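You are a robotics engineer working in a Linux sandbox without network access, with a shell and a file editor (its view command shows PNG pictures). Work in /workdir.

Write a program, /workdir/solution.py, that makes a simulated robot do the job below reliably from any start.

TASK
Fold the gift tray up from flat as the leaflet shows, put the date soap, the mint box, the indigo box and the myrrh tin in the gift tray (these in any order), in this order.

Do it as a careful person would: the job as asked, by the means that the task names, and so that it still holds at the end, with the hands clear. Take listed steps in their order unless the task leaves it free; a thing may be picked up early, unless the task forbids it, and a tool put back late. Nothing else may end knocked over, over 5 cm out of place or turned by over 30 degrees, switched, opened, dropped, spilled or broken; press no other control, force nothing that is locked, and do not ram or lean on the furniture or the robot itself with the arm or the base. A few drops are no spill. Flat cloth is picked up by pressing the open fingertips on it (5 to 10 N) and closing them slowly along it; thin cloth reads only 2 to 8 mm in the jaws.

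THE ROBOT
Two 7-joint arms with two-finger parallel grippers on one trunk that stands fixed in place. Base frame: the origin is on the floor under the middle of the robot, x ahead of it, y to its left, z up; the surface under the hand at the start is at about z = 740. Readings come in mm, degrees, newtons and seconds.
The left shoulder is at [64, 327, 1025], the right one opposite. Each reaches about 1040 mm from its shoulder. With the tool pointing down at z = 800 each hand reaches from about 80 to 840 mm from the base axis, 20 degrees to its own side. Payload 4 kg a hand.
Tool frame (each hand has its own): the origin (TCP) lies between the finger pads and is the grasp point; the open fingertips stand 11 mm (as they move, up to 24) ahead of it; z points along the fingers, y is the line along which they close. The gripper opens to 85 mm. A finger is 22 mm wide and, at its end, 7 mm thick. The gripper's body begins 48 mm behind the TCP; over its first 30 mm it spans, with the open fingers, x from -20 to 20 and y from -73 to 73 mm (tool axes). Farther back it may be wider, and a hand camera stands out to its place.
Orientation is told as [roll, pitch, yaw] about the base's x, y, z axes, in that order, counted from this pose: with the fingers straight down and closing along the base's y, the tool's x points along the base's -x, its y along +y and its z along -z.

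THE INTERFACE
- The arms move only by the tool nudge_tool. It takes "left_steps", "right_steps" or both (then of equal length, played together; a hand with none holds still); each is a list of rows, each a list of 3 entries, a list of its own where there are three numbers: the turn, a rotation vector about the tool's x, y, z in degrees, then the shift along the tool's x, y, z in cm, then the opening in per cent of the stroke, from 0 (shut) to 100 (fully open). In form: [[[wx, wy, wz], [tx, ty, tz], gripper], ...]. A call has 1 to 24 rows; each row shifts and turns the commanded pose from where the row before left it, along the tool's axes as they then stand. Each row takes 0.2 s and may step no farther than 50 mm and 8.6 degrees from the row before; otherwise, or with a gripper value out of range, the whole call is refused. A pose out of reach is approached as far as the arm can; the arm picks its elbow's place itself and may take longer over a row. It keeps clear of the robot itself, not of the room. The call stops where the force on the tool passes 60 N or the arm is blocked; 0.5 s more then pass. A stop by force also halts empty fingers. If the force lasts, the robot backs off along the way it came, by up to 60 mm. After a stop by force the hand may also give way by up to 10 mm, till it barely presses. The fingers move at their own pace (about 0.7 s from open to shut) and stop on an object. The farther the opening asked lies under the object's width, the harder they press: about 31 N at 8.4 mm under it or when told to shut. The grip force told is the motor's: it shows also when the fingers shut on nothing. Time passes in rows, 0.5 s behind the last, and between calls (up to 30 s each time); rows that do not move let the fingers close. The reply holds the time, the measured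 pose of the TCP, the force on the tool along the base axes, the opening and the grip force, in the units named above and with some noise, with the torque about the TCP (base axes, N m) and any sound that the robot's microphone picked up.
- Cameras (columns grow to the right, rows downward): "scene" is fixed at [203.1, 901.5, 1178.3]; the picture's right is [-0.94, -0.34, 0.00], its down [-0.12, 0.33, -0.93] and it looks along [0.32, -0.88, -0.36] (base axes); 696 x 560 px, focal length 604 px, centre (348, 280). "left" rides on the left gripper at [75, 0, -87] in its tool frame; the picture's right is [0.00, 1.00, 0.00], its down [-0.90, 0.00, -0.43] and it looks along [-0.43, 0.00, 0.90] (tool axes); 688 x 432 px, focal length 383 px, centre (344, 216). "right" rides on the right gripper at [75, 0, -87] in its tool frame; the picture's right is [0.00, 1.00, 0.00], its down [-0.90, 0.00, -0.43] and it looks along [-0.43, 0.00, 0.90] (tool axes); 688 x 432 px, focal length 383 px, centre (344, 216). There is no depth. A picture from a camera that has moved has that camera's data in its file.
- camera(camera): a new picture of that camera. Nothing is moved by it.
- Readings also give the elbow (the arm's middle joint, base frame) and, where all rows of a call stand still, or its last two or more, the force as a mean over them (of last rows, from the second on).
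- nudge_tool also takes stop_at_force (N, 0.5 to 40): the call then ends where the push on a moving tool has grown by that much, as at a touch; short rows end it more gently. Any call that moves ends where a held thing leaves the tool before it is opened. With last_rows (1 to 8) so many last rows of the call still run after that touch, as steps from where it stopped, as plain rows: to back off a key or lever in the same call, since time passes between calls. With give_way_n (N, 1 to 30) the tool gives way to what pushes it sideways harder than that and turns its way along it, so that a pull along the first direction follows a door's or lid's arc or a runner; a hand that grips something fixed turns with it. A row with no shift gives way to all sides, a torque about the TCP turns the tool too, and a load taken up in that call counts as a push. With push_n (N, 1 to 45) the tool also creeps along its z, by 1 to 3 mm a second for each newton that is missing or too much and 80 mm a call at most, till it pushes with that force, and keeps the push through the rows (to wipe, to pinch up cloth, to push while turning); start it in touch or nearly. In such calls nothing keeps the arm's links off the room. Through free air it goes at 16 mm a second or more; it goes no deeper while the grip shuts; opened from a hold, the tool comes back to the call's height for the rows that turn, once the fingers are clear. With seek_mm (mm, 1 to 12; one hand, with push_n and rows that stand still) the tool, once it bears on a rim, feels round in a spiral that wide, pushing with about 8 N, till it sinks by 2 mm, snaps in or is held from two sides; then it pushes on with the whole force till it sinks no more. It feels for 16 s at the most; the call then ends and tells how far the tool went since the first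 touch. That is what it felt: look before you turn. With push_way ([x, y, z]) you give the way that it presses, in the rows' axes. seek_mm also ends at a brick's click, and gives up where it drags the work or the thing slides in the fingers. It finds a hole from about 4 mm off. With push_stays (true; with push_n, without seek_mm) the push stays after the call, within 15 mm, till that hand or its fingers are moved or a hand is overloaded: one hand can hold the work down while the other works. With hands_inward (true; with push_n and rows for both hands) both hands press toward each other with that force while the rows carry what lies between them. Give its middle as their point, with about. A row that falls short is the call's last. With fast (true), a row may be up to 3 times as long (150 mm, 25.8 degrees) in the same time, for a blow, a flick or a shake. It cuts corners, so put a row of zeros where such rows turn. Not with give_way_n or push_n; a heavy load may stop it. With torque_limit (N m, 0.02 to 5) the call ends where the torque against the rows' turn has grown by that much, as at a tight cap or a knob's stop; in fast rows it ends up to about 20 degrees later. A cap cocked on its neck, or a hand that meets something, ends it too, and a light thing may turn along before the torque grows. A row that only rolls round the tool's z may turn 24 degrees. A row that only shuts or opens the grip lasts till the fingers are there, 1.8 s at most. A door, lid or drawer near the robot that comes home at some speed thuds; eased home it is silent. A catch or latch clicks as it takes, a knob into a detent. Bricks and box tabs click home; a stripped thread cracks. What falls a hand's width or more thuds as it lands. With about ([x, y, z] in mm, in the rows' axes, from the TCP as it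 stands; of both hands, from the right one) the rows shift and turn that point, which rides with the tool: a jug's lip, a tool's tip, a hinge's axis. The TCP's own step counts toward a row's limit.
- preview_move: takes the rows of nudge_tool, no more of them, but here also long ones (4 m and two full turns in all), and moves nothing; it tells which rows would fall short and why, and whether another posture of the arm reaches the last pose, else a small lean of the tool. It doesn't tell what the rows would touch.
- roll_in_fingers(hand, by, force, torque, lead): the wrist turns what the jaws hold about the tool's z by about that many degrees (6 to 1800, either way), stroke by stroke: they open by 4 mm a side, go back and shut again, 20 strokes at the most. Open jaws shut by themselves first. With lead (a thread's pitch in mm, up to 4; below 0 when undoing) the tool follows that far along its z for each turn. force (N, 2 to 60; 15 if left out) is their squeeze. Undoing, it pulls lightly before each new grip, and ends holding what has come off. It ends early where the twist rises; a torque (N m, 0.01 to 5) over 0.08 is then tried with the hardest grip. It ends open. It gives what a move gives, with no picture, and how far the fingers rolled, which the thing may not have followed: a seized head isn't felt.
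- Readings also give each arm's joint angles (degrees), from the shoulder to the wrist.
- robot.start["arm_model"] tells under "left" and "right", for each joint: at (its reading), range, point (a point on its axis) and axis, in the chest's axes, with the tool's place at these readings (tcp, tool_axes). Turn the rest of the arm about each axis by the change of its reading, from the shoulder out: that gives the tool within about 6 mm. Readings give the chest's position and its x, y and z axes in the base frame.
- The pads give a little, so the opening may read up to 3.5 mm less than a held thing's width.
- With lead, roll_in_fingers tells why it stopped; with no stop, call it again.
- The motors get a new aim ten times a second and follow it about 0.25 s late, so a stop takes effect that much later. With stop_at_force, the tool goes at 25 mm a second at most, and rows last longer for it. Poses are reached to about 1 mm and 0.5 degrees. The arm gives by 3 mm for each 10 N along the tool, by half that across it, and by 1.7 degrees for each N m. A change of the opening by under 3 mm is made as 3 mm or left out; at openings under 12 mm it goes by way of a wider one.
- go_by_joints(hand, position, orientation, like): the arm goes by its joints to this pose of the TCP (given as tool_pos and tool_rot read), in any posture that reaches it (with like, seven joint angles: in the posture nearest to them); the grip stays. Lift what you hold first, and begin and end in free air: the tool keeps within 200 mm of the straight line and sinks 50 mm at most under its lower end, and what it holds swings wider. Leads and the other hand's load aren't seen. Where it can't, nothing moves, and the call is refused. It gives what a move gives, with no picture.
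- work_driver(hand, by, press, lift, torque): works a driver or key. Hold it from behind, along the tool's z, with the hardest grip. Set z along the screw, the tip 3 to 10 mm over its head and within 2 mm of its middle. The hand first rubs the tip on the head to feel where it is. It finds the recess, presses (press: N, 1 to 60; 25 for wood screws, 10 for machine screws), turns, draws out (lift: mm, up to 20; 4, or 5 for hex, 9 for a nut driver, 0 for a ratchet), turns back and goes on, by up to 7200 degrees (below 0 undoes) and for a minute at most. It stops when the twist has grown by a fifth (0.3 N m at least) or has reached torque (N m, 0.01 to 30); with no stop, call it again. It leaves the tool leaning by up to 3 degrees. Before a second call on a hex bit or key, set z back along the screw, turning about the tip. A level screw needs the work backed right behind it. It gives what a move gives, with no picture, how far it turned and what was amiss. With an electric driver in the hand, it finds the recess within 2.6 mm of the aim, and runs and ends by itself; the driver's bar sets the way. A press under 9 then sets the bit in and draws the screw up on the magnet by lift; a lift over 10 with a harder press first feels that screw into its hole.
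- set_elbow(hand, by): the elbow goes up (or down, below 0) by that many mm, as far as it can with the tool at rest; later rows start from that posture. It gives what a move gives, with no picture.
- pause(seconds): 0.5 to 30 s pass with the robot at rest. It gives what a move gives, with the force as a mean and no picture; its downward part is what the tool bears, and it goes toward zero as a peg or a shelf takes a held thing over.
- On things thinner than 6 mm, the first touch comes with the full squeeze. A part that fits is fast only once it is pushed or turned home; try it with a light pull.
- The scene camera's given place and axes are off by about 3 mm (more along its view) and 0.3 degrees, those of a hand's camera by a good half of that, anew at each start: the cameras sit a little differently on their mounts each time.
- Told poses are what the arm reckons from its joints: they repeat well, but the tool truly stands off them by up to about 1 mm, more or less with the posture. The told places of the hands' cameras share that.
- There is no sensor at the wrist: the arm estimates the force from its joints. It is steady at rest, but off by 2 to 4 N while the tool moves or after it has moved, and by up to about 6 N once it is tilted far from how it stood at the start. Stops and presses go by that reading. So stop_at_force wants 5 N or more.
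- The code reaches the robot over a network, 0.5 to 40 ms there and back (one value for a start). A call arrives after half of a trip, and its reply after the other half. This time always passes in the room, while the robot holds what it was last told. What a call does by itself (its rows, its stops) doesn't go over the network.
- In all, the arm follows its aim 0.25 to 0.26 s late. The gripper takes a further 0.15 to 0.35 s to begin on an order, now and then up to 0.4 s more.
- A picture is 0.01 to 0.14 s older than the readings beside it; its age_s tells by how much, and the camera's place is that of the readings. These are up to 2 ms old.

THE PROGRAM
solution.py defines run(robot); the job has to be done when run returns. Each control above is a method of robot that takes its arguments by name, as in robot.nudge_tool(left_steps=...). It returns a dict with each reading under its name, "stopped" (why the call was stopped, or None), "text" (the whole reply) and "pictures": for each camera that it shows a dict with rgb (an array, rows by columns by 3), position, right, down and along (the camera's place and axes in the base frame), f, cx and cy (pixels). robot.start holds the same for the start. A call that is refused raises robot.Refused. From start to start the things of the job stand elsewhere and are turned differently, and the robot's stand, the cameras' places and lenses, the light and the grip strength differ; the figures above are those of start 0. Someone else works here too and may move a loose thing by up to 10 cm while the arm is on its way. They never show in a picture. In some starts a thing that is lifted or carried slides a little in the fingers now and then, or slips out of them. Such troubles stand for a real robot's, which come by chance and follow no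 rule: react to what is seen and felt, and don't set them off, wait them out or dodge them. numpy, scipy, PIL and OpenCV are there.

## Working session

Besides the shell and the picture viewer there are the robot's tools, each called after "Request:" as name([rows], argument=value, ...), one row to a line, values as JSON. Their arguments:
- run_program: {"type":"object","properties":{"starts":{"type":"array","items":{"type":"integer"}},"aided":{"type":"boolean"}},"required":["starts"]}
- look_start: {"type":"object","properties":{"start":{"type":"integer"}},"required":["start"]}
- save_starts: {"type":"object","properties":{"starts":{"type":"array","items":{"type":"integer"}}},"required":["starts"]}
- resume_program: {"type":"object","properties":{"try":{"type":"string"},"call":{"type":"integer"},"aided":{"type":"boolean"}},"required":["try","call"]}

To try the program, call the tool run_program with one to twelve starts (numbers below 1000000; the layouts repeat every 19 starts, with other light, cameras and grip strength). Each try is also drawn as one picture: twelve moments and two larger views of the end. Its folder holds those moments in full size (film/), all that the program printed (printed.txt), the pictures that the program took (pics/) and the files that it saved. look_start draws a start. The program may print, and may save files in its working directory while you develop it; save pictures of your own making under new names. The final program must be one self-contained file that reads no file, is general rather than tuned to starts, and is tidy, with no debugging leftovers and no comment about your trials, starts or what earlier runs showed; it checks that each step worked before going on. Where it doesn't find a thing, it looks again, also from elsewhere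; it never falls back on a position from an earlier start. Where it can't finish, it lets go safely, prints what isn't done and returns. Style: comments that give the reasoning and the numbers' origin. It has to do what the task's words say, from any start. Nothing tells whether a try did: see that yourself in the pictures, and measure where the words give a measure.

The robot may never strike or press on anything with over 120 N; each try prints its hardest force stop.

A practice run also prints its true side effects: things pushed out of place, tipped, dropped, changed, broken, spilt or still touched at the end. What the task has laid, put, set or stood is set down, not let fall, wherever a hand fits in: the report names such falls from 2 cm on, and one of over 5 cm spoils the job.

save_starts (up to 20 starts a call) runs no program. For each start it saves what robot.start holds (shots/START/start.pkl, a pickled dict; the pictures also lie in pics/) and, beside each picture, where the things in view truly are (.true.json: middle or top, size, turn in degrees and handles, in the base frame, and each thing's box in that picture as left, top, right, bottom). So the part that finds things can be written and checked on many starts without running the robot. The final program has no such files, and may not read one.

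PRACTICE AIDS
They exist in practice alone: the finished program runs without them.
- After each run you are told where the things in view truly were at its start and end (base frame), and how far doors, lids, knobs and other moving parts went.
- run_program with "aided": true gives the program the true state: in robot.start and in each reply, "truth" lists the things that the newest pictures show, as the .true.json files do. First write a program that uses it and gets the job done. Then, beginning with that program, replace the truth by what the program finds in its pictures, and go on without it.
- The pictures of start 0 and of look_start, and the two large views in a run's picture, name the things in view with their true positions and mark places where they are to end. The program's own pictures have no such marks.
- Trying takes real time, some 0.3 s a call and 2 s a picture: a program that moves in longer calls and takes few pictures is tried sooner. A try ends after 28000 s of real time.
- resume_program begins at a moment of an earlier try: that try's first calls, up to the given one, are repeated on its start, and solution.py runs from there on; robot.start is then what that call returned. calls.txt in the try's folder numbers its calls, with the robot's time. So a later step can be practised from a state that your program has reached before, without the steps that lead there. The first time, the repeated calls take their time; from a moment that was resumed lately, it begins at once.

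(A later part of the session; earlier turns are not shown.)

Request:
run_program(starts=[11,14,0,3,13,16], aided=true)

```text
start 11: the program ran to its end; ended at 26 s after 23 calls; force stops 0; side effects: none; picture: runs/033_start11/film.png
truly, at the start (base frame, mm): gift tray middle [407.0, -12.0, 741.0], turned -54.0 degrees; date soap middle [484.0, 187.0, 757.0], turned 24.0 degrees; gift tray inside top [410.0, -10.0, 742.0], turned -54.0 degrees; mint box middle [287.0, 224.0, 762.0], turned -169.0 degrees; indigo box middle [508.0, -349.0, 755.0], turned -129.0 degrees; myrrh tin middle [296.0, -398.0, 756.0], turned 124.0 degrees; gift tray right inner wall middle [518.0, -164.0, 741.0], turned to 0.0 degrees (shut 90.0, open 0.0); gift tray right wall top middle [502.0, -142.0, 741.0], turned to 0.0 degrees (shut 90.0, open 0.0); gift tray right front ear middle [412.0, -173.0, 741.0], turned to 0.0 degrees (shut 90.0, open 0.0); gift tray right outer wall middle [485.0, -119.0, 741.0], turned to 0.0 degrees (shut 90.0, open 0.0); gift tray left back ear middle [401.0, 148.0, 741.0], turned to 0.0 degrees (shut 90.0, open 0.0); gift tray right back ear middle [558.0, -66.0, 741.0], turned to 0.0 degrees (shut 90.0, open 0.0); gift tray back wall middle [481.0, 42.0, 741.0], turned to 0.0 degrees (shut 90.0, open 0.0); gift tray left outer wall middle [329.0, 94.0, 741.0], turned to 0.0 degrees (shut 90.0, open 0.0); gift tray left wall top middle [312.0, 117.0, 741.0], turned to 0.0 degrees (shut 90.0, open 0.0); leaflet middle [686.0, 67.0, 873.0], turned -82.0 degrees
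truly, at the end (base frame, mm): gift tray middle [407.0, -12.0, 741.0], turned -54.0 degrees; date soap middle [484.0, 187.0, 757.0], turned 24.0 degrees; gift tray inside top [410.0, -10.0, 742.0], turned -54.0 degrees; mint box middle [287.0, 224.0, 762.0], turned -169.0 degrees; indigo box middle [508.0, -349.0, 755.0], turned -129.0 degrees; myrrh tin middle [296.0, -398.0, 756.0], turned 124.0 degrees; gift tray right front ear middle [412.0, -173.0, 741.0], turned to 0.0 degrees (shut 90.0, open 0.0)
truly, parts that move: gift tray right inner wall turns from 90 (shut) to 0 (open) degrees: 0 at the start, 0 to 0 on the way, 0 at the end; gift tray right wall top turns from 90 (shut) to 0 (open) degrees: 0 at the start, 0 to 0 on the way, 0 at the end; gift tray right front ear turns from 90 (shut) to 0 (open) degrees: 0 at the start, 0 to 0 on the way, 0 at the end; gift tray right outer wall turns from 90 (shut) to 0 (open) degrees: 0 at the start, 0 to 0 on the way, 0 at the end; gift tray left back ear turns from 90 (shut) to 0 (open) degrees: 0 at the start, 0 to 0 on the way, 0 at the end; gift tray right back ear turns from 90 (shut) to 0 (open) degrees: 0 at the start, 0 to 0 on the way, 0 at the end; gift tray back wall turns from 90 (shut) to 0 (open) degrees: 0 at the start, 0 to 0 on the way, 0 at the end; gift tray left outer wall turns from 90 (shut) to 0 (open) degrees: 0 at the start, 0 to 0 on the way, 0 at the end
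left [-5.9, 15.8, -27.9, 71.7, 1.5, 108.8, 158.2] [-18.7, 20.0, -49.8, 71.3, 7.5, 109.3, 150.4] [189.0, 382.0, 1422.2]
right [-25.8, 24.8, -66.0, 71.1, 13.4, 110.4, 142.6] [-18.7, 20.5, -50.5, 70.8, 7.8, 109.9, 150.0] [193.0, -383.0, 1421.1]
[17.4, 48.1, -43.1, 58.8, 18.0, 92.6, 127.1]
[14.1, 46.7, -43.9, 62.4, 18.0, 91.4, 128.3]
[10.8, 37.5, -47.2, 100.0, 15.2, 63.5, 118.2]
[23.0, 20.0, -47.4, 117.7, 19.8, 49.8, 98.3]

start 14: the program ran to its end; ended at 43 s after 23 calls; force stops 0; side effects: none; picture: runs/033_start14/film.png
truly, at the start (base frame, mm): gift tray middle [389.0, -177.0, 741.0], turned 60.0 degrees; date soap middle [389.0, 197.0, 757.0], turned 119.0 degrees; gift tray inside top [385.0, -175.0, 742.0], turned 60.0 degrees; mint box middle [482.0, 103.0, 762.0], turned 14.0 degrees; indigo box middle [378.0, -464.0, 755.0], turned 152.0 degrees; myrrh tin middle [464.0, -384.0, 756.0], turned -18.0 degrees; gift tray right inner wall middle [484.0, -15.0, 741.0], turned to 0.0 degrees (shut 90.0, open 0.0); gift tray right wall top middle [470.0, -39.0, 741.0], turned to 0.0 degrees (shut 90.0, open 0.0); gift tray right outer wall middle [456.0, -63.0, 741.0], turned to 0.0 degrees (shut 90.0, open 0.0); gift tray left front ear middle [399.0, -337.0, 741.0], turned to 0.0 degrees (shut 90.0, open 0.0); gift tray right front ear middle [534.0, -109.0, 741.0], turned to 0.0 degrees (shut 90.0, open 0.0); gift tray right back ear middle [378.0, -17.0, 741.0], turned to 0.0 degrees (shut 90.0, open 0.0); leaflet middle [676.0, -187.0, 873.0], turned -104.0 degrees; gift tray front wall middle [468.0, -224.0, 741.0], turned to 0.0 degrees (shut 90.0, open 0.0); gift tray left outer wall middle [322.0, -291.0, 741.0], turned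 to 0.0 degrees (shut 90.0, open 0.0); gift tray left wall top middle [307.0, -315.0, 741.0], turned to 0.0 degrees (shut 90.0, open 0.0)
truly, at the end (base frame, mm): gift tray middle [389.0, -177.0, 741.0], turned 60.0 degrees; date soap middle [389.0, 197.0, 757.0], turned 119.0 degrees; gift tray inside top [385.0, -175.0, 742.0], turned 60.0 degrees; mint box middle [482.0, 103.0, 762.0], turned 14.0 degrees; indigo box middle [378.0, -464.0, 755.0], turned 152.0 degrees; myrrh tin middle [464.0, -384.0, 756.0], turned -18.0 degrees; gift tray left front ear middle [399.0, -337.0, 741.0], turned to 0.0 degrees (shut 90.0, open 0.0); gift tray left outer wall middle [322.0, -291.0, 741.0], turned to 0.0 degrees (shut 90.0, open 0.0); gift tray left wall top middle [307.0, -315.0, 741.0], turned to 0.0 degrees (shut 90.0, open 0.0); gift tray left inner wall middle [293.0, -339.0, 741.0], turned to 0.0 degrees (shut 90.0, open 0.0); gift tray front wall middle [468.0, -224.0, 741.0], turned to 0.0 degrees (shut 90.0, open 0.0); gift tray left back ear middle [243.0, -245.0, 741.0], turned to 0.0 degrees (shut 90.0, open 0.0)
truly, parts that move: gift tray right inner wall turns from 90 (shut) to 0 (open) degrees: 0 at the start, 0 to 0 on the way, 0 at the end; gift tray right wall top turns from 90 (shut) to 0 (open) degrees: 0 at the start, 0 to 0 on the way, 0 at the end; gift tray right outer wall turns from 90 (shut) to 0 (open) degrees: 0 at the start, 0 to 0 on the way, 0 at the end; gift tray left front ear turns from 90 (shut) to 0 (open) degrees: 0 at the start, 0 to 0 on the way, 0 at the end; gift tray right front ear turns from 90 (shut) to 0 (open) degrees: 0 at the start, 0 to 0 on the way, 0 at the end; gift tray right back ear turns from 90 (shut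) to 0 (open) degrees: 0 at the start, 0 to 0 on the way, 0 at the end; gift tray front wall turns from 90 (shut) to 0 (open) degrees: 0 at the start, 0 to 0 on the way, 0 at the end; gift tray left outer wall turns from 90 (shut) to 0 (open) degrees: 0 at the start, 0 to 0 on the way, 0 at the end
left [-2.1, 15.4, -22.5, 71.8, 0.3, 109.0, 159.6] [-18.6, 20.0, -49.5, 71.1, 7.3, 109.4, 150.5] [190.1, 382.0, 1421.9]
right [58.9, 21.6, 70.0, 73.9, -18.0, 113.2, -172.7] [-18.3, 19.7, -48.7, 71.2, 7.0, 109.3, 150.8] [188.1, -379.9, 1423.1]
[43.9, 66.1, -37.9, 14.2, 21.6, 112.1, 123.2]
[-8.4, 35.2, -44.9, 84.3, 15.3, 83.6, 143.0]
[11.7, 36.7, -45.3, 100.2, 14.1, 63.3, 119.7]
[24.2, 19.7, -45.6, 117.1, 18.5, 50.2, 99.6]

start 0: the program ran to its end; ended at 34 s after 23 calls; force stops 0; side effects: none; picture: runs/033_start0/film.png
truly, at the start (base frame, mm): gift tray middle [586.0, 111.0, 741.0], turned -82.0 degrees; date soap middle [629.0, 391.0, 757.0], turned 117.0 degrees; gift tray inside top [590.0, 111.0, 742.0], turned -82.0 degrees; mint box middle [400.0, 361.0, 762.0], turned -174.0 degrees; indigo box middle [532.0, -167.0, 755.0], turned 102.0 degrees; myrrh tin middle [519.0, -281.0, 756.0], turned -143.0 degrees; gift tray right front ear middle [515.0, -33.0, 741.0], turned to 0.0 degrees (shut 90.0, open 0.0); gift tray right inner wall middle [612.0, -76.0, 741.0], turned to 0.0 degrees (shut 90.0, open 0.0); gift tray right wall top middle [608.0, -48.0, 741.0], turned to 0.0 degrees (shut 90.0, open 0.0); gift tray right outer wall middle [604.0, -20.0, 741.0], turned to 0.0 degrees (shut 90.0, open 0.0); gift tray left front ear middle [478.0, 230.0, 741.0], turned to 0.0 degrees (shut 90.0, open 0.0); gift tray left inner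 wall middle [560.0, 297.0, 741.0], turned to 0.0 degrees (shut 90.0, open 0.0); gift tray left wall top middle [564.0, 270.0, 741.0], turned to 0.0 degrees (shut 90.0, open 0.0); gift tray right back ear middle [694.0, -8.0, 741.0], turned to 0.0 degrees (shut 90.0, open 0.0); gift tray left outer wall middle [568.0, 241.0, 741.0], turned to 0.0 degrees (shut 90.0, open 0.0); gift tray front wall middle [495.0, 98.0, 741.0], turned to 0.0 degrees (shut 90.0, open 0.0)
truly, at the end (base frame, mm): gift tray middle [586.0, 111.0, 741.0], turned -82.0 degrees; date soap middle [629.0, 391.0, 757.0], turned 117.0 degrees; gift tray inside top [590.0, 111.0, 742.0], turned -82.0 degrees; mint box middle [400.0, 361.0, 762.0], turned -174.0 degrees; indigo box middle [532.0, -167.0, 755.0], turned 102.0 degrees; myrrh tin middle [519.0, -281.0, 756.0], turned -143.0 degrees; gift tray left front ear middle [478.0, 230.0, 741.0], turned to 0.0 degrees (shut 90.0, open 0.0)
truly, parts that move: gift tray right front ear turns from 90 (shut) to 0 (open) degrees: 0 at the start, 0 to 0 on the way, 0 at the end; gift tray right inner wall turns from 90 (shut) to 0 (open) degrees: 0 at the start, 0 to 0 on the way, 0 at the end; gift tray right wall top turns from 90 (shut) to 0 (open) degrees: 0 at the start, 0 to 0 on the way, 0 at the end; gift tray right outer wall turns from 90 (shut) to 0 (open) degrees: 0 at the start, 0 to 0 on the way, 0 at the end; gift tray left front ear turns from 90 (shut) to 0 (open) degrees: 0 at the start, 0 to 0 on the way, 0 at the end; gift tray left inner wall turns from 90 (shut) to 0 (open) degrees: 0 at the start, 0 to 0 on the way, 0 at the end; gift tray left wall top turns from 90 (shut) to 0 (open) degrees: 0 at the start, 0 to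 0 on the way, 0 at the end; gift tray right back ear turns from 90 (shut) to 0 (open) degrees: 0 at the start, 0 to 0 on the way, 0 at the end
left [145.6, -37.9, 83.5, 74.0, 26.2, 116.3, 124.4] [-18.3, 19.9, -49.4, 71.2, 7.4, 109.4, 150.5] [188.7, 381.1, 1422.2]
right [-14.3, 17.8, -41.3, 71.6, 4.7, 108.9, 154.1] [-18.8, 20.0, -49.9, 71.3, 7.4, 109.4, 150.5] [188.9, -382.0, 1421.9]
[17.3, 65.3, -8.2, 11.3, 1.9, 118.6, 159.0]
SHORT right 147.1 [28.0, 58.9, -2.3, 16.2, -6.6, 117.2, 147.8]
[28.0, 58.9, -2.3, 16.2, -6.6, 117.2, 147.8]
[36.7, 28.7, -6.0, 101.2, -8.9, 62.5, 142.8]
[56.9, 13.7, -3.7, 118.4, 1.1, 47.5, 118.7]

start 3: the program ran to its end; ended at 28 s after 23 calls; force stops 0; side effects: none; picture: runs/033_start3/film.png
truly, at the start (base frame, mm): gift tray middle [436.0, -101.0, 741.0], turned 19.0 degrees; date soap middle [313.0, 128.0, 757.0], turned -146.0 degrees; gift tray inside top [435.0, -97.0, 742.0], turned 19.0 degrees; mint box middle [386.0, 263.0, 762.0], turned -117.0 degrees; indigo box middle [533.0, -268.0, 755.0], turned -57.0 degrees; myrrh tin middle [542.0, -422.0, 756.0], turned -140.0 degrees; gift tray front wall middle [467.0, -188.0, 741.0], turned to 0.0 degrees (shut 90.0, open 0.0); gift tray right back ear middle [532.0, 29.0, 741.0], turned to 0.0 degrees (shut 90.0, open 0.0); gift tray back wall middle [406.0, -14.0, 741.0], turned to 0.0 degrees (shut 90.0, open 0.0); gift tray left front ear middle [341.0, -230.0, 741.0], turned to 0.0 degrees (shut 90.0, open 0.0); gift tray right front ear middle [592.0, -142.0, 741.0], turned to 0.0 degrees (shut 90.0, open 0.0); gift tray right outer wall middle [561.0, -57.0, 741.0], turned to 0.0 degrees (shut 90.0, open 0.0); gift tray right wall top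 middle [588.0, -48.0, 741.0], turned to 0.0 degrees (shut 90.0, open 0.0); gift tray right inner wall middle [614.0, -38.0, 741.0], turned to 0.0 degrees (shut 90.0, open 0.0); gift tray left outer wall middle [312.0, -144.0, 741.0], turned to 0.0 degrees (shut 90.0, open 0.0); gift tray left back ear middle [281.0, -59.0, 741.0], turned to 0.0 degrees (shut 90.0, open 0.0)
truly, at the end (base frame, mm): gift tray middle [436.0, -101.0, 741.0], turned 19.0 degrees; date soap middle [313.0, 128.0, 757.0], turned -146.0 degrees; gift tray inside top [435.0, -97.0, 742.0], turned 19.0 degrees; mint box middle [386.0, 263.0, 762.0], turned -117.0 degrees; indigo box middle [533.0, -268.0, 755.0], turned -57.0 degrees; myrrh tin middle [542.0, -422.0, 756.0], turned -140.0 degrees; gift tray left front ear middle [341.0, -230.0, 741.0], turned to 0.0 degrees (shut 90.0, open 0.0); gift tray front wall middle [467.0, -188.0, 741.0], turned to 0.0 degrees (shut 90.0, open 0.0)
truly, parts that move: gift tray front wall turns from 90 (shut) to 0 (open) degrees: 0 at the start, 0 to 0 on the way, 0 at the end; gift tray right back ear turns from 90 (shut) to 0 (open) degrees: 0 at the start, 0 to 0 on the way, 0 at the end; gift tray back wall turns from 90 (shut) to 0 (open) degrees: 0 at the start, 0 to 0 on the way, 0 at the end; gift tray left front ear turns from 90 (shut) to 0 (open) degrees: 0 at the start, 0 to 0 on the way, 0 at the end; gift tray right front ear turns from 90 (shut) to 0 (open) degrees: 0 at the start, 0 to 0 on the way, 0 at the end; gift tray right outer wall turns from 90 (shut) to 0 (open) degrees: 0 at the start, 0 to 0 on the way, 0 at the end; gift tray right wall top turns from 90 (shut) to 0 (open) degrees: 0 at the start, 0 to 0 on the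 way, 0 at the end; gift tray right inner wall turns from 90 (shut) to 0 (open) degrees: 0 at the start, 0 to 0 on the way, 0 at the end
left [-9.2, 16.6, -33.2, 71.7, 2.6, 108.8, 156.6] [-18.7, 20.0, -49.6, 71.1, 7.2, 109.4, 150.7] [189.0, 382.0, 1421.9]
right [-29.6, 35.6, -88.5, 70.9, 24.1, 114.9, 127.7] [-18.7, 20.1, -50.0, 71.1, 7.6, 109.6, 150.2] [189.9, -382.0, 1422.1]
[32.1, 60.5, -39.2, 28.3, 21.0, 106.5, 127.8]
[3.2, 44.1, -43.9, 67.5, 18.3, 90.5, 137.2]
[10.9, 37.4, -46.7, 99.8, 14.9, 63.9, 118.8]
[23.3, 20.1, -47.0, 117.2, 19.4, 50.3, 98.7]

start 13: the program ran to its end; ended at 27 s after 23 calls; force stops 0; side effects: none; picture: runs/033_start13/film.png
truly, at the start (base frame, mm): gift tray middle [478.0, 60.0, 741.0], turned -46.0 degrees; date soap middle [461.0, 331.0, 757.0], turned -23.0 degrees; gift tray inside top [481.0, 63.0, 742.0], turned -46.0 degrees; mint box middle [630.0, 154.0, 762.0], turned -109.0 degrees; indigo box middle [640.0, -190.0, 755.0], turned -86.0 degrees; myrrh tin middle [610.0, -304.0, 756.0], turned -128.0 degrees; gift tray right front ear middle [505.0, -98.0, 741.0], turned to 0.0 degrees (shut 90.0, open 0.0); gift tray left back ear middle [452.0, 219.0, 741.0], turned to 0.0 degrees (shut 90.0, open 0.0); gift tray right inner wall middle [608.0, -76.0, 741.0], turned to 0.0 degrees (shut 90.0, open 0.0); gift tray right wall top middle [589.0, -56.0, 741.0], turned to 0.0 degrees (shut 90.0, open 0.0); gift tray right outer wall middle [569.0, -35.0, 741.0], turned to 0.0 degrees (shut 90.0, open 0.0); gift tray left wall top middle [367.0, 176.0, 741.0], turned to 0.0 degrees (shut 90.0, open 0.0); gift tray left inner wall middle [348.0, 196.0, 741.0], turned to 0.0 degrees (shut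 90.0, open 0.0); gift tray left outer wall middle [387.0, 155.0, 741.0], turned to 0.0 degrees (shut 90.0, open 0.0); gift tray front wall middle [412.0, -4.0, 741.0], turned to 0.0 degrees (shut 90.0, open 0.0); gift tray back wall middle [545.0, 124.0, 741.0], turned to 0.0 degrees (shut 90.0, open 0.0)
truly, at the end (base frame, mm): gift tray middle [478.0, 60.0, 741.0], turned -46.0 degrees; date soap middle [461.0, 331.0, 757.0], turned -23.0 degrees; gift tray inside top [481.0, 63.0, 742.0], turned -46.0 degrees; mint box middle [630.0, 154.0, 762.0], turned -109.0 degrees; indigo box middle [640.0, -190.0, 755.0], turned -86.0 degrees; myrrh tin middle [610.0, -304.0, 756.0], turned -128.0 degrees; gift tray left back ear middle [452.0, 219.0, 741.0], turned to 0.0 degrees (shut 90.0, open 0.0); gift tray left inner wall middle [348.0, 196.0, 741.0], turned to 0.0 degrees (shut 90.0, open 0.0); gift tray left wall top middle [367.0, 176.0, 741.0], turned to 0.0 degrees (shut 90.0, open 0.0); gift tray left outer wall middle [387.0, 155.0, 741.0], turned to 0.0 degrees (shut 90.0, open 0.0)
truly, parts that move: gift tray right front ear turns from 90 (shut) to 0 (open) degrees: 0 at the start, 0 to 0 on the way, 0 at the end; gift tray left back ear turns from 90 (shut) to 0 (open) degrees: 0 at the start, 0 to 0 on the way, 0 at the end; gift tray right inner wall turns from 90 (shut) to 0 (open) degrees: 0 at the start, 0 to 0 on the way, 0 at the end; gift tray right wall top turns from 90 (shut) to 0 (open) degrees: 0 at the start, 0 to 0 on the way, 0 at the end; gift tray right outer wall turns from 90 (shut) to 0 (open) degrees: 0 at the start, 0 to 0 on the way, 0 at the end; gift tray left wall top turns from 90 (shut) to 0 (open) degrees: 0 at the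 start, 0 to 0 on the way, 0 at the end; gift tray left inner wall turns from 90 (shut) to 0 (open) degrees: 0 at the start, 0 to 0 on the way, 0 at the end; gift tray left outer wall turns from 90 (shut) to 0 (open) degrees: 0 at the start, 0 to 0 on the way, 0 at the end
left [-29.6, 35.8, -88.7, 70.9, 24.2, 114.9, 127.5] [-18.6, 20.1, -49.8, 71.1, 7.5, 109.5, 150.4] [190.1, 382.0, 1422.0]
right [-20.5, 20.4, -52.6, 71.3, 8.1, 109.2, 149.6] [-20.2, 20.7, -52.6, 71.0, 8.2, 109.5, 149.4] [192.1, -386.9, 1419.9]
[11.1, 51.6, -41.6, 50.7, 20.7, 98.5, 137.5]
[29.1, 63.4, -39.8, 21.4, 24.1, 111.3, 133.7]
[9.7, 38.0, -48.5, 100.2, 16.0, 63.4, 117.8]
[22.2, 20.5, -48.6, 117.3, 20.5, 50.4, 97.8]

start 16: the program ran to its end; ended at 43 s after 23 calls; force stops 0; side effects: none; picture: runs/033_start16/film.png
truly, at the start (base frame, mm): gift tray middle [404.0, -79.0, 741.0], turned 100.0 degrees; date soap middle [609.0, 241.0, 757.0], turned 96.0 degrees; gift tray inside top [400.0, -80.0, 742.0], turned 100.0 degrees; mint box middle [521.0, 173.0, 762.0], turned -29.0 degrees; indigo box middle [605.0, -453.0, 755.0], turned 131.0 degrees; myrrh tin middle [401.0, -538.0, 756.0], turned -32.0 degrees; gift tray right front ear middle [470.0, 67.0, 741.0], turned to 0.0 degrees (shut 90.0, open 0.0); gift tray right outer wall middle [381.0, 50.0, 741.0], turned to 0.0 degrees (shut 90.0, open 0.0); gift tray right wall top middle [376.0, 78.0, 741.0], turned to 0.0 degrees (shut 90.0, open 0.0); gift tray right inner wall middle [371.0, 106.0, 741.0], turned to 0.0 degrees (shut 90.0, open 0.0); gift tray front wall middle [495.0, -63.0, 741.0], turned to 0.0 degrees (shut 90.0, open 0.0); gift tray right back ear middle [291.0, 35.0, 741.0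], turned to 0.0 degrees (shut 90.0, open 0.0); gift tray left inner wall middle [437.0, -265.0, 741.0], turned to 0.0 degrees (shut 90.0, open 0.0); gift tray left front ear middle [516.0, -194.0, 741.0], turned to 0.0 degrees (shut 90.0, open 0.0); gift tray left wall top middle [432.0, -237.0, 741.0], turned to 0.0 degrees (shut 90.0, open 0.0); gift tray back wall middle [313.0, -96.0, 741.0], turned to 0.0 degrees (shut 90.0, open 0.0)
truly, at the end (base frame, mm): gift tray middle [404.0, -79.0, 741.0], turned 100.0 degrees; date soap middle [609.0, 241.0, 757.0], turned 96.0 degrees; gift tray inside top [400.0, -80.0, 742.0], turned 100.0 degrees; mint box middle [521.0, 173.0, 762.0], turned -29.0 degrees; indigo box middle [605.0, -453.0, 755.0], turned 131.0 degrees; myrrh tin middle [401.0, -538.0, 756.0], turned -32.0 degrees; gift tray left inner wall middle [437.0, -265.0, 741.0], turned to 0.0 degrees (shut 90.0, open 0.0); gift tray left wall top middle [432.0, -237.0, 741.0], turned to 0.0 degrees (shut 90.0, open 0.0); gift tray left back ear middle [338.0, -226.0, 741.0], turned to 0.0 degrees (shut 90.0, open 0.0); gift tray left outer wall middle [427.0, -209.0, 741.0], turned to 0.0 degrees (shut 90.0, open 0.0)
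truly, parts that move: gift tray right front ear turns from 90 (shut) to 0 (open) degrees: 0 at the start, 0 to 0 on the way, 0 at the end; gift tray right outer wall turns from 90 (shut) to 0 (open) degrees: 0 at the start, 0 to 0 on the way, 0 at the end; gift tray right wall top turns from 90 (shut) to 0 (open) degrees: 0 at the start, 0 to 0 on the way, 0 at the end; gift tray right inner wall turns from 90 (shut) to 0 (open) degrees: 0 at the start, 0 to 0 on the way, 0 at the end; gift tray front wall turns from 90 (shut) to 0 (open) degrees: 0 at the start, 0 to 0 on the way, 0 at the end; gift tray right back ear turns from 90 (shut) to 0 (open) degrees: 0 at the start, 0 to 0 on the way, 0 at the end; gift tray left inner wall turns from 90 (shut) to 0 (open) degrees: 0 at the start, 0 to 0 on the way, 0 at the end; gift tray left front ear turns from 90 (shut) to 0 (open) degrees: 0 at the start, 0 to 0 on the way, 0 at the end
left [0.5, 15.0, -18.6, 71.9, -0.6, 108.9, 160.8] [-18.7, 20.2, -50.0, 71.1, 7.5, 109.5, 150.1] [190.8, 382.0, 1421.2]
right [56.0, 19.4, 63.2, 74.1, -16.1, 112.1, -175.9] [-18.1, 20.0, -49.1, 71.1, 7.5, 109.5, 150.5] [189.9, -381.1, 1422.0]
[27.0, 53.6, -41.7, 46.2, 19.2, 97.6, 123.9]
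[5.3, 41.9, -43.9, 72.0, 16.7, 87.8, 133.6]
[11.4, 37.0, -46.0, 100.1, 14.6, 63.3, 118.9]
[23.3, 20.0, -46.5, 117.0, 18.7, 50.5, 99.6]
```

```bash
cd /workdir && ls && cat lib0.py && cat lib1.py
```

```text
exp.py
exp_full.py
lib0.py
lib1.py
lib2.py
mont.py
pics
runs
shots
solution.py
start0
tr.py
vis0.py
import numpy as np, json
from scipy.spatial.transform import Rotation as Rot
from PIL import Image
np.set_printoptions(suppress=True,precision=1,linewidth=200)
R0=np.diag([-1.,1.,-1.])
X,Y,Z=np.eye(3)
N0=0
HANDS=('left','right')
LIKE=[-10,30,-45,83,21,76,144]
def rot_from_rpy(rpy): return Rot.from_euler('xyz',rpy,degrees=True).as_matrix()@R0
def rpy_from_rot(R): return Rot.from_matrix(R@R0.T).as_euler('xyz',degrees=True)
def unit(v): v=np.asarray(v,float); return v/np.linalg.norm(v)
def rotv(ax,deg): return Rot.from_rotvec(unit(ax)*np.radians(deg)).as_matrix()
def sin(t): return np.sin(np.radians(t))
def cos(t): return np.cos(np.radians(t))
class Hit(Exception): pass
def tip_ahead(w): return 24.2-(57-np.sqrt(57**2-(w/2-6)**2))
def between(a,b,step,turn):
    w=Rot.from_matrix(a[1].T@b[1]).as_rotvec()
    n=int(max(1,np.ceil(np.linalg.norm(b[0]-a[0])/step),np.ceil(np.degrees(np.linalg.norm(w))/turn)))
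    return [(a[0]+(b[0]-a[0])*k/n,a[1]@Rot.from_rotvec(w*k/n).as_matrix(),b[2]) for k in range(1,n+1)]
class Bot:
    def __init__(s,robot):
        s.r=robot; s.last=robot.start; s.aim={h:(None,None,min(85,s.last[h+'_opening'])) for h in HANDS}; s.carry=False; s.heard=[]; s.n=N0
        for h in HANDS: s.sync(h)
    def sync(s,h,w=None):
        s.aim[h]=(np.array(s.last[h+'_tool_pos'],float),rot_from_rpy(s.last[h+'_tool_rot']),s.aim[h][2] if w is None else w)
    def note(s,r):
        s.last=r; s.n+=1
        t=[l for l in r['text'].split('\n') if not l.startswith(('left','right','chest','time','stop'))]
        if t: print('   TEXT',t)
        return r
    def move(s,h,way,step=45,turn=8,**kw):
        todo=[]; at=s.aim[h]
        for q in way: todo+=between(at,q,step,turn); at=q
        while todo:
            part,todo=todo[:24],todo[24:]; rows=[]; p,R,_=s.aim[h]
            for q,Q,w in part:
                rows.append([Rot.from_matrix(R.T@Q).as_rotvec(degrees=True).tolist(),(R.T@(q-p)/10).tolist(),float(min(100,w/0.85))]); p,R=q,Q
            why=s.note(s.r.nudge_tool(**{h+'_steps':rows},**kw))['stopped']; s.aim[h]=part[-1]
            if why or 'push_n' in kw: s.sync(h)
            if why and 'left the tool' in why and not s.carry:
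                k=int(why.split('row ')[1].split()[0].strip(':;,'))
                return s.move(h,part[k-1:]+todo,step,turn,**kw)
            if why:
                if 'as was asked' not in why: print('STOP',why[:160])
                return why
    def free(s,h,q,**kw):
        s.sync(h); why=s.move(h,[q],**kw); d=np.linalg.norm(q[0]-s.last[h+'_tool_pos']); s.sync(h)
        if d>14 and not why: print('SHORT',h,round(d,1),s.last[h+'_joint angles'])
        return why
    def guarded(s,h,way,F=20,step=10,turn=5):
        if s.move(h,way,step,turn,stop_at_force=F): raise Hit()
    def grip(s,h,w): s.move(h,[s.aim[h][:2]+(w,)])
    def lift(s,h,z,step=45):
        s.sync(h); p,R,w=s.aim[h]; s.free(h,(np.array([p[0],p[1],740+z]),R,w),step=step)
    def joints(s,h,q,like=LIKE):
        s.note(s.r.go_by_joints(hand=h,position=q[0].tolist(),orientation=rpy_from_rot(q[1]).tolist(),like=like)); s.sync(h)
    def wait(s,t): s.note(s.r.pause(seconds=t))
    def snap(s,cam):
        r=s.r.camera(camera=cam); s.n+=1; s.last['truth']=r.get('truth'); return r['pictures'][cam]
class Tray:
    def __init__(s,c,yaw):
        s.c=np.array([c[0],c[1],740.]); s.yaw=yaw; s.M=rotv(Z,yaw)
    def P(s,a,b,z): return s.c+s.M@np.array([a,b,z],float)
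    def inv(s,p): return s.M.T@(np.array(p,float)-s.c)
    def pose(T,tip,R=R0,w=0,off=(0,0)):
        Q=T.M@R
        return (T.P(*tip)-Q@np.array([off[0],off[1],tip_ahead(w)]),Q,w)
def tray_truth(tr):
    g={t['name']:t for t in tr}['gift tray']; return Tray(g['centre'],g['yaw']%180-90)
def ang(b,tag='',cam=None):
    if cam: b.snap(cam)
    T={t['name']:t for t in b.last.get('truth') or []}
    o=' '.join(f"{''.join(w[0] for w in n.split()[2:])}={t['now']:.0f}" for n,t in sorted(T.items()) if 'now' in t and abs(t['now'])>3.5)
    g=T.get('gift tray',{})
    print(f'[{b.n}]',tag,'|',o,'|',*np.array(g.get('centre',[0,0])[:2],int),g.get('yaw'),'| F',*[np.round(b.last[h+'_contact_force']).astype(int) for h in HANDS])
def see(b):
    b.snap('scene'); return tray_truth(b.last['truth'])
def above(q,dz): return (q[0]+[0,0,dz],q[1],q[2])
def arc(f,t0,t1,d=6): return [f(t) for t in np.linspace(t0,t1,int(abs(t1-t0)/d)+2)]
def down(b,h,q,dz=90,F=12):
    b.free(h,above(q,dz)); b.guarded(h,[q],F,step=20)
def hold(b,h,T,a,bb,R=R0,F=25,top=100,w=85):
    b.free(h,T.pose((a,bb,top),R,w)); b.free(h,T.pose((a,bb,12),R,w))
    b.move(h,[T.pose((a,bb,-5),R,w)],step=5,stop_at_force=6)
    b.move(h,[b.aim[h]]*4,push_n=F,push_stays=True,push_way=(b.aim[h][1].T@-Z).tolist())
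def drag(b,h,T,G,a=0,bb=0):
    hold(b,h,T,a,bb,F=15); q=G.pose((a,bb,0),R0,85); q[0][2]=b.aim[h][0][2]
    b.move(h,[q],step=12,turn=3,push_n=15); ang(b,'dragged'); b.lift(h,110)
def wallpose(T,side,bb,th,lean,L=51,ca=None,out=0,s=15,r=42):
    ca=66*side if ca is None else ca
    R=rotv(Y,side*np.interp(th,[100,140],[lean,0]))@R0
    e=np.array([side*cos(th),0,sin(th)]); n=np.array([side*sin(th),0,-cos(th)]); c=np.array([ca,bb,1.])
    tip=c+L*e+n+R[:,2]*s if th<90-lean else c+min(r,L-s+(th-90+lean)/5)*e+n
    tip=tip+[side*out,0,0]
    if side>0 and th<90: tip[2]=max(tip[2],2+22*sin(lean))
    return T.pose(tip,R,0,(11*side,0))
def earpose(T,side,end,ph,r=38,z=24):
    e=np.array([-side*sin(ph),end*cos(ph),0]); n=np.array([side*cos(ph),end*sin(ph),0])
    half=11*abs(n[0])+7.5*abs(n[1])
    return T.pose(np.array([side*66.,end*103.,z])+r*e+n*(1+half),rotv(X,-end*np.interp(ph,[60,120],[0,10]))@R0,0)
def endpose(T,end,uz,tilt,w,t):
    return T.pose((0,end*(105.7-uz[0]),uz[1]),rotv(X,-end*tilt)@R0,w,(0,-end*(w/2+t)))
def chain(t1,b1,ga,r,o=1):
    d=lambda t: np.array([-cos(t),sin(t)])
    return np.array([0,1.])+52.3*d(t1)+4.7*d(t1+b1)+r*d(ga)+o*d(ga-90)
def tiltpose(T,end,th,w=0,z=18,u=45):
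    Rt=rotv(X,-end*th); c=np.array([0,end*105.7,0.])
    return T.pose(c+Rt@(np.array([66.,end*(105.7-u),z])-c),Rt@rotv(Z,end*90)@R0,w)
def fold_wall(b,h,T,side,t0,top=157,bb=-55):
    f=lambda th,out=0: wallpose(T,side,bb,th,20 if side<0 else 12,out=out)
    down(b,h,f(t0,12),100); b.move(h,[f(t0)],step=6)
    b.move(h,arc(f,t0,top)); b.wait(8); ang(b,'wall top','scene')
    b.move(h,arc(f,top,65,8)); b.lift(h,120); ang(b,'wall rest','scene')
def fold_ears(b,h,T,end):
    for side in (-1,1):
        f=lambda ph: earpose(T,side,end,ph)
        down(b,h,f(-58),90)
        b.move(h,arc(f,-58,150,10)); b.wait(5)
        b.move(h,arc(f,150,55,10)); b.lift(h,110); ang(b,'ear','scene')
def start_end(b,h,T,end,top=52):
    down(b,h,tiltpose(T,end,0,38),75); b.grip(h,0)
    f=lambda th: tiltpose(T,end,th)
    b.move(h,arc(f,0,top,5)); b.wait(2); b.move(h,arc(f,top,0,5)); b.grip(h,38); b.lift(h,110); ang(b,'started','scene')
def prebend(b,h,T,end,t0=20):
    def fork(th,tilt,w,s,du=0): return endpose(T,end,chain(th,0,th,48.3)+s*np.array([sin(tilt),-cos(tilt)])+[du,0],tilt,w,-w)
    pinched=lambda t1,be,w=0: endpose(T,end,chain(t1,be,t1+be,-5.7,0),90-t1-be,w,-w/2)
    down(b,h,fork(t0,30,34,20,-42),70)
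    b.guarded(h,[fork(t0,30,34,20),fork(35,25,34,22),fork(50,20,34,24),fork(65,12,30,26),fork(78,6,24,28),fork(88,2,18,28)]); ang(b,'stood',h)
    b.guarded(h,[fork(89,0,18,40),fork(89,0,18,54),pinched(89,0,10)]); b.grip(h,0); ang(b,f"pinched {b.last[h+'_opening']}",h)
    for t1,be in ((75,15),(60,30),(45,45),(30,62),(18,80),(12,88)):
        b.guarded(h,[pinched(t1,be)],25); ang(b,f"P {t1} {be} {b.last[h+'_opening']}",'scene')
    b.wait(6); b.snap(h)
    b.guarded(h,[pinched(20,70),pinched(26,55)]); b.grip(h,26); ang(b,'open'); b.sync(h); p,R,w=b.aim[h]; b.free(h,(p-R[:,2]*70,R,w)); b.lift(h,160); ang(b,'prebent',h)
def roll(b,h,T,end):
    def B(t1,ga,tilt,w,r=38,du=0):
        return endpose(T,end,chain(t1,min(ga-t1-5,90),ga,r)+[du,0],tilt,w,7 if ga-90+tilt<90 else 0)
    down(b,h,B(26,75,30,46,du=-25),70)
    b.guarded(h,[B(26,75,30,46),B(42,100,30,46),B(55,122,32,46)]); ang(b,'B55',h)
    b.guarded(h,[B(66,140,35,46),B(78,156,35,47),B(88,170,33,47)]); ang(b,'B88',h)
    for ga,tilt,w in ((185,22,46),(200,12,42),(215,4,37),(230,0,31),(245,0,23)):
        b.guarded(h,[B(90,ga,tilt,w)],25); ang(b,f'C{ga}',h)
    C=lambda z,tilt,w: endpose(T,end,(-1.5,z),tilt,w,-w)
    for w in (14,9):
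        b.guarded(h,[C(14,0,w)],25); ang(b,f"w {w} {b.last[h+'_opening']} {b.last[h+'_grip_force']}")
    b.grip(h,0); ang(b,f"shut {b.last[h+'_opening']}",h)
    b.grip(h,25); ang(b,'open'); b.lift(h,120); ang(b,'off',h)
CAM=np.array([75.,0,-87])
def eye(at,pitch,yaw=0,w=85):
    R=rotv(Z,yaw)@rotv(Y,pitch)@R0
    return (np.array(at,float)-R@CAM,R,w)
```

```bash
cd /workdir && cat exp.py && cat exp_full.py && cat vis0.py tr.py mont.py && ls runs | tail -20
```

```text
def run(robot):
    b=Bot(robot); T=tray_truth(robot.start['truth'])
    for h,s in (('left',1),('right',-1)):
        q=eye((330,s*230,1260),16); b.free(h,q); j=b.last[h+'_joint angles']
        b.joints(h,q); print(h,j,b.last[h+'_joint angles'],b.last[h+'_elbow'])
    b.snap('scene')
    for h,s in (('left',1),('right',-1)):
        b.snap(h)
        b.free(h,eye((450,s*260,1260),0)); b.snap(h); b.free(h,eye((330,s*330,1260),16))
    for h,s in (('left',1),('right',-1)):
        b.free(h,eye(T.P(0,0,340),16)); b.snap(h); print(b.last[h+'_joint angles'])
        if s<0: b.free(h,eye((260,-40,1000),16)); b.snap(h); print(b.last[h+'_joint angles']); b.free(h,eye((150,-40,1000),0)); b.snap(h); print(b.last[h+'_joint angles'])
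        b.free(h,eye((330,s*330,1260),16))
def run(robot):
    b=Bot(robot); T=tray_truth(robot.start['truth']); print(T.c,T.yaw)
    to(b,'right',pose(T,(-200,-200,200),R0))
    drag(b,'left',T,Tray((436,95),2.7)); T=see(b); print(T.c,T.yaw)
    hold(b,'left',T,88,45,rotv([0,1,0],20)@R0,F=15); ang(b,'hold back')
    f=lambda th,out=0: wallpose(T,-1,-55,th,20,L=183,ca=66,out=out)
    down(b,'right',f(0,12)); to(b,'right',f(0),step=6)
    b.play({'right':arc(f,0,60,4)}); ang(b,'lifted'); b.snap('scene')
    b.play({'right':arc(f,60,30,5)}); ang(b,'30'); b.play({'right':arc(f,30,18,5)}); ang(b,'18'); to(b,'right',f(18,30)); ang(b,'free')
    up(b,'left',30,step=5); up(b,'left',100); T=see(b); ang(b,'released')
    hold(b,'left',T,25,45); 
    f=lambda th,out=0: wallpose(T,-1,-55,th,20,out=out)
    down(b,'right',f(0,12),40); to(b,'right',f(0),step=6)
    b.play({'right':arc(f,0,150)}); still(b,'right'); ang(b,f'fw')
    b.play({'right':arc(f,150,65,8)}); ang(b,'  back')
    up(b,'right',120); up(b,'left',20); T=see(b)
    hold(b,'left',T,-25,45); 
    f=lambda th,out=0: wallpose(T,1,-55,th,12,out=out)
    down(b,'right',f(15,12),110); to(b,'right',f(15),step=6); ang(b,'at')
    b.play({'right':arc(f,15,152)}); still(b,'right'); ang(b,f'bw')
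    b.play({'right':arc(f,152,65,8)}); ang(b,'  back')
    up(b,'right',120); up(b,'left',20); T=see(b)
    for h,o,end in (('right','left',-1),('left','right',1)):
        if end>0: to(b,'left',pose(T,(0,200,110),R0,0))
        hold(b,o,T,0,-45*end,top=110 if end>0 else 30)
        for side in (-1,1):
            f=lambda ph: earpose(T,side,end,ph)
            down(b,h,f(-50),100)
            b.play({h:arc(f,-50,90,10)}); ang(b,'ear 90')
            b.play({h:arc(f,90,150,10)}); ang(b,'ear 150'); b.snap(h)
            b.play({h:arc(f,150,55,10)}); ang(b,'  back'); up(b,h,110)
        b.snap(h); up(b,o,110); T=see(b)
    to(b,'left',pose(T,(0,250,150),R0,100))
    drag(b,'right',T,Tray((376,95),2.7)); T=see(b); print(T.c,T.yaw)
    to(b,'right',pose(T,(0,-200,120),R0,0))
    hold(b,'left',T,10,45,top=110)
    roll_end(b,'right',T,-1)
    up(b,'left'); see(b); ang(b,'end')
import numpy as np, json, cv2
from PIL import Image
def load(path):
    p=json.load(open(path+'.json')); p={k:(np.array(v) if isinstance(v,list) else v) for k,v in p.items()}
    p['rgb']=np.array(Image.open(path+'.png').convert('RGB')); return p
def project(p,X):
    d=np.asarray(X,float)-p['position']; z=d@p['along']
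    return np.stack([p['cx']+p['f']*(d@p['right'])/z,p['cy']+p['f']*(d@p['down'])/z],-1)
def rect(p,c,yaw,z,U,V,res=4):
    u=np.array([np.cos(np.radians(yaw)),np.sin(np.radians(yaw)),0]); v=np.array([-u[1],u[0],0])
    a,b=np.meshgrid(np.arange(U[0],U[1],1/res),np.arange(V[0],V[1],1/res))
    X=np.array([c[0],c[1],z])+a[...,None]*u+b[...,None]*v
    m=project(p,X).astype(np.float32)-0.5
    return cv2.remap(p['rgb'],m[...,0],m[...,1],cv2.INTER_CUBIC)
def back(p,uv,z):
    uv=np.asarray(uv,float); d=p['along']+(uv[...,:1]-p['cx'])/p['f']*p['right']+(uv[...,1:]-p['cy'])/p['f']*p['down']
    return p['position']+d*((z-p['position'][2])/d[...,2:])
import json,glob,pickle,numpy as np
def truth(s):
    T={}
    for c in ('scene','left','right'):
        for t in json.load(open(f'shots/{s}/pics/000_{c}.true.json'))['things']:
            T.setdefault(t['name'],t)
    return T
def start(s): return pickle.load(open(f'shots/{s}/start.pkl','rb'))
if __name__=='__main__':
  for s in range(19):
    T=truth(s);d=start(s)
    print('---',s,d['left_tool_pos'],d['right_tool_pos'],d['pictures']['scene']['position'], d['chest position'])
    g=T['gift tray']
    for n,t in T.items():
        if 'size' in t: print('  ',n,t.get('centre',t.get('top')),t['size'],t['yaw'])
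    c=np.array(g['centre'])
    print('   ',{n[10:]:round(float(abs(np.cross(np.array(t['pivot'])-c,t['axis'])[2])),1) for n,t in T.items() if 'pivot' in t})
import sys,glob,os
from PIL import Image, ImageDraw
# usage: mont.py run [pattern] [cols] [scale] [from] [to]
run=sorted(glob.glob(f'runs/{sys.argv[1]}*'))[0]
pat=sys.argv[2] if len(sys.argv)>2 else '*'
cols=int(sys.argv[3]) if len(sys.argv)>3 else 3
sc=float(sys.argv[4]) if len(sys.argv)>4 else 0.8
fs=[f for p in pat.split(',') for f in sorted(glob.glob(f'{run}/pics/{p}.png')) if '/000_' not in f]
if len(sys.argv)>5: fs=fs[int(sys.argv[5]):int(sys.argv[6]) if len(sys.argv)>6 else None]
ims=[Image.open(f) for f in fs]
w=int(max(i.size[0] for i in ims)*sc); h=int(max(i.size[1] for i in ims)*sc)
M=Image.new('RGB',(w*cols,h*((len(ims)+cols-1)//cols)))
for k,(f,i) in enumerate(zip(fs,ims)):
    j=i.resize((int(i.size[0]*sc),int(i.size[1]*sc)),Image.LANCZOS); ImageDraw.Draw(j).text((3,3),os.path.basename(f),fill=(255,255,0)); M.paste(j,((k%cols)*w,(k//cols)*h))
M.save('/tmp/a.png'); print(M.size,len(ims))
019_start0
020_start0
021_start0
022_start0
023_start0
024_start0
025_start0
026_start0
027_start0
028_start0
029_start0
030_start0
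031_start0
032_start0
033_start0
033_start11
033_start13
033_start14
033_start16
033_start3
```

```bash
cd /workdir && ls runs/033_start11/pics runs/033_start11; cat runs/033_start11/printed.txt; python mont.py 033_start11 '*' 3 0.75
```

```text
runs/033_start11:
calls.txt
film
film.png
pics
printed.txt
solution.py

runs/033_start11/pics:
000_left.json
000_left.png
000_right.json
000_right.png
000_scene.json
000_scene.png
006_scene.json
006_scene.png
007_left.json
007_left.png
009_left.json
009_left.png
011_right.json
011_right.png
013_right.json
013_right.png
017_left.json
017_left.png
021_right.json
021_right.png
024_right.json
024_right.png
026_right.json
026_right.png
left [-5.9, 15.8, -27.9, 71.7, 1.5, 108.8, 158.2] [-18.7, 20.0, -49.8, 71.3, 7.5, 109.3, 150.4] [189.0, 382.0, 1422.2]
right [-25.8, 24.8, -66.0, 71.1, 13.4, 110.4, 142.6] [-18.7, 20.5, -50.5, 70.8, 7.8, 109.9, 150.0] [193.0, -383.0, 1421.1]
[17.4, 48.1, -43.1, 58.8, 18.0, 92.6, 127.1]
[14.1, 46.7, -43.9, 62.4, 18.0, 91.4, 128.3]
[10.8, 37.5, -47.2, 100.0, 15.2, 63.5, 118.2]
[23.0, 20.0, -47.4, 117.7, 19.8, 49.8, 98.3]
(1566, 1260) 9
```

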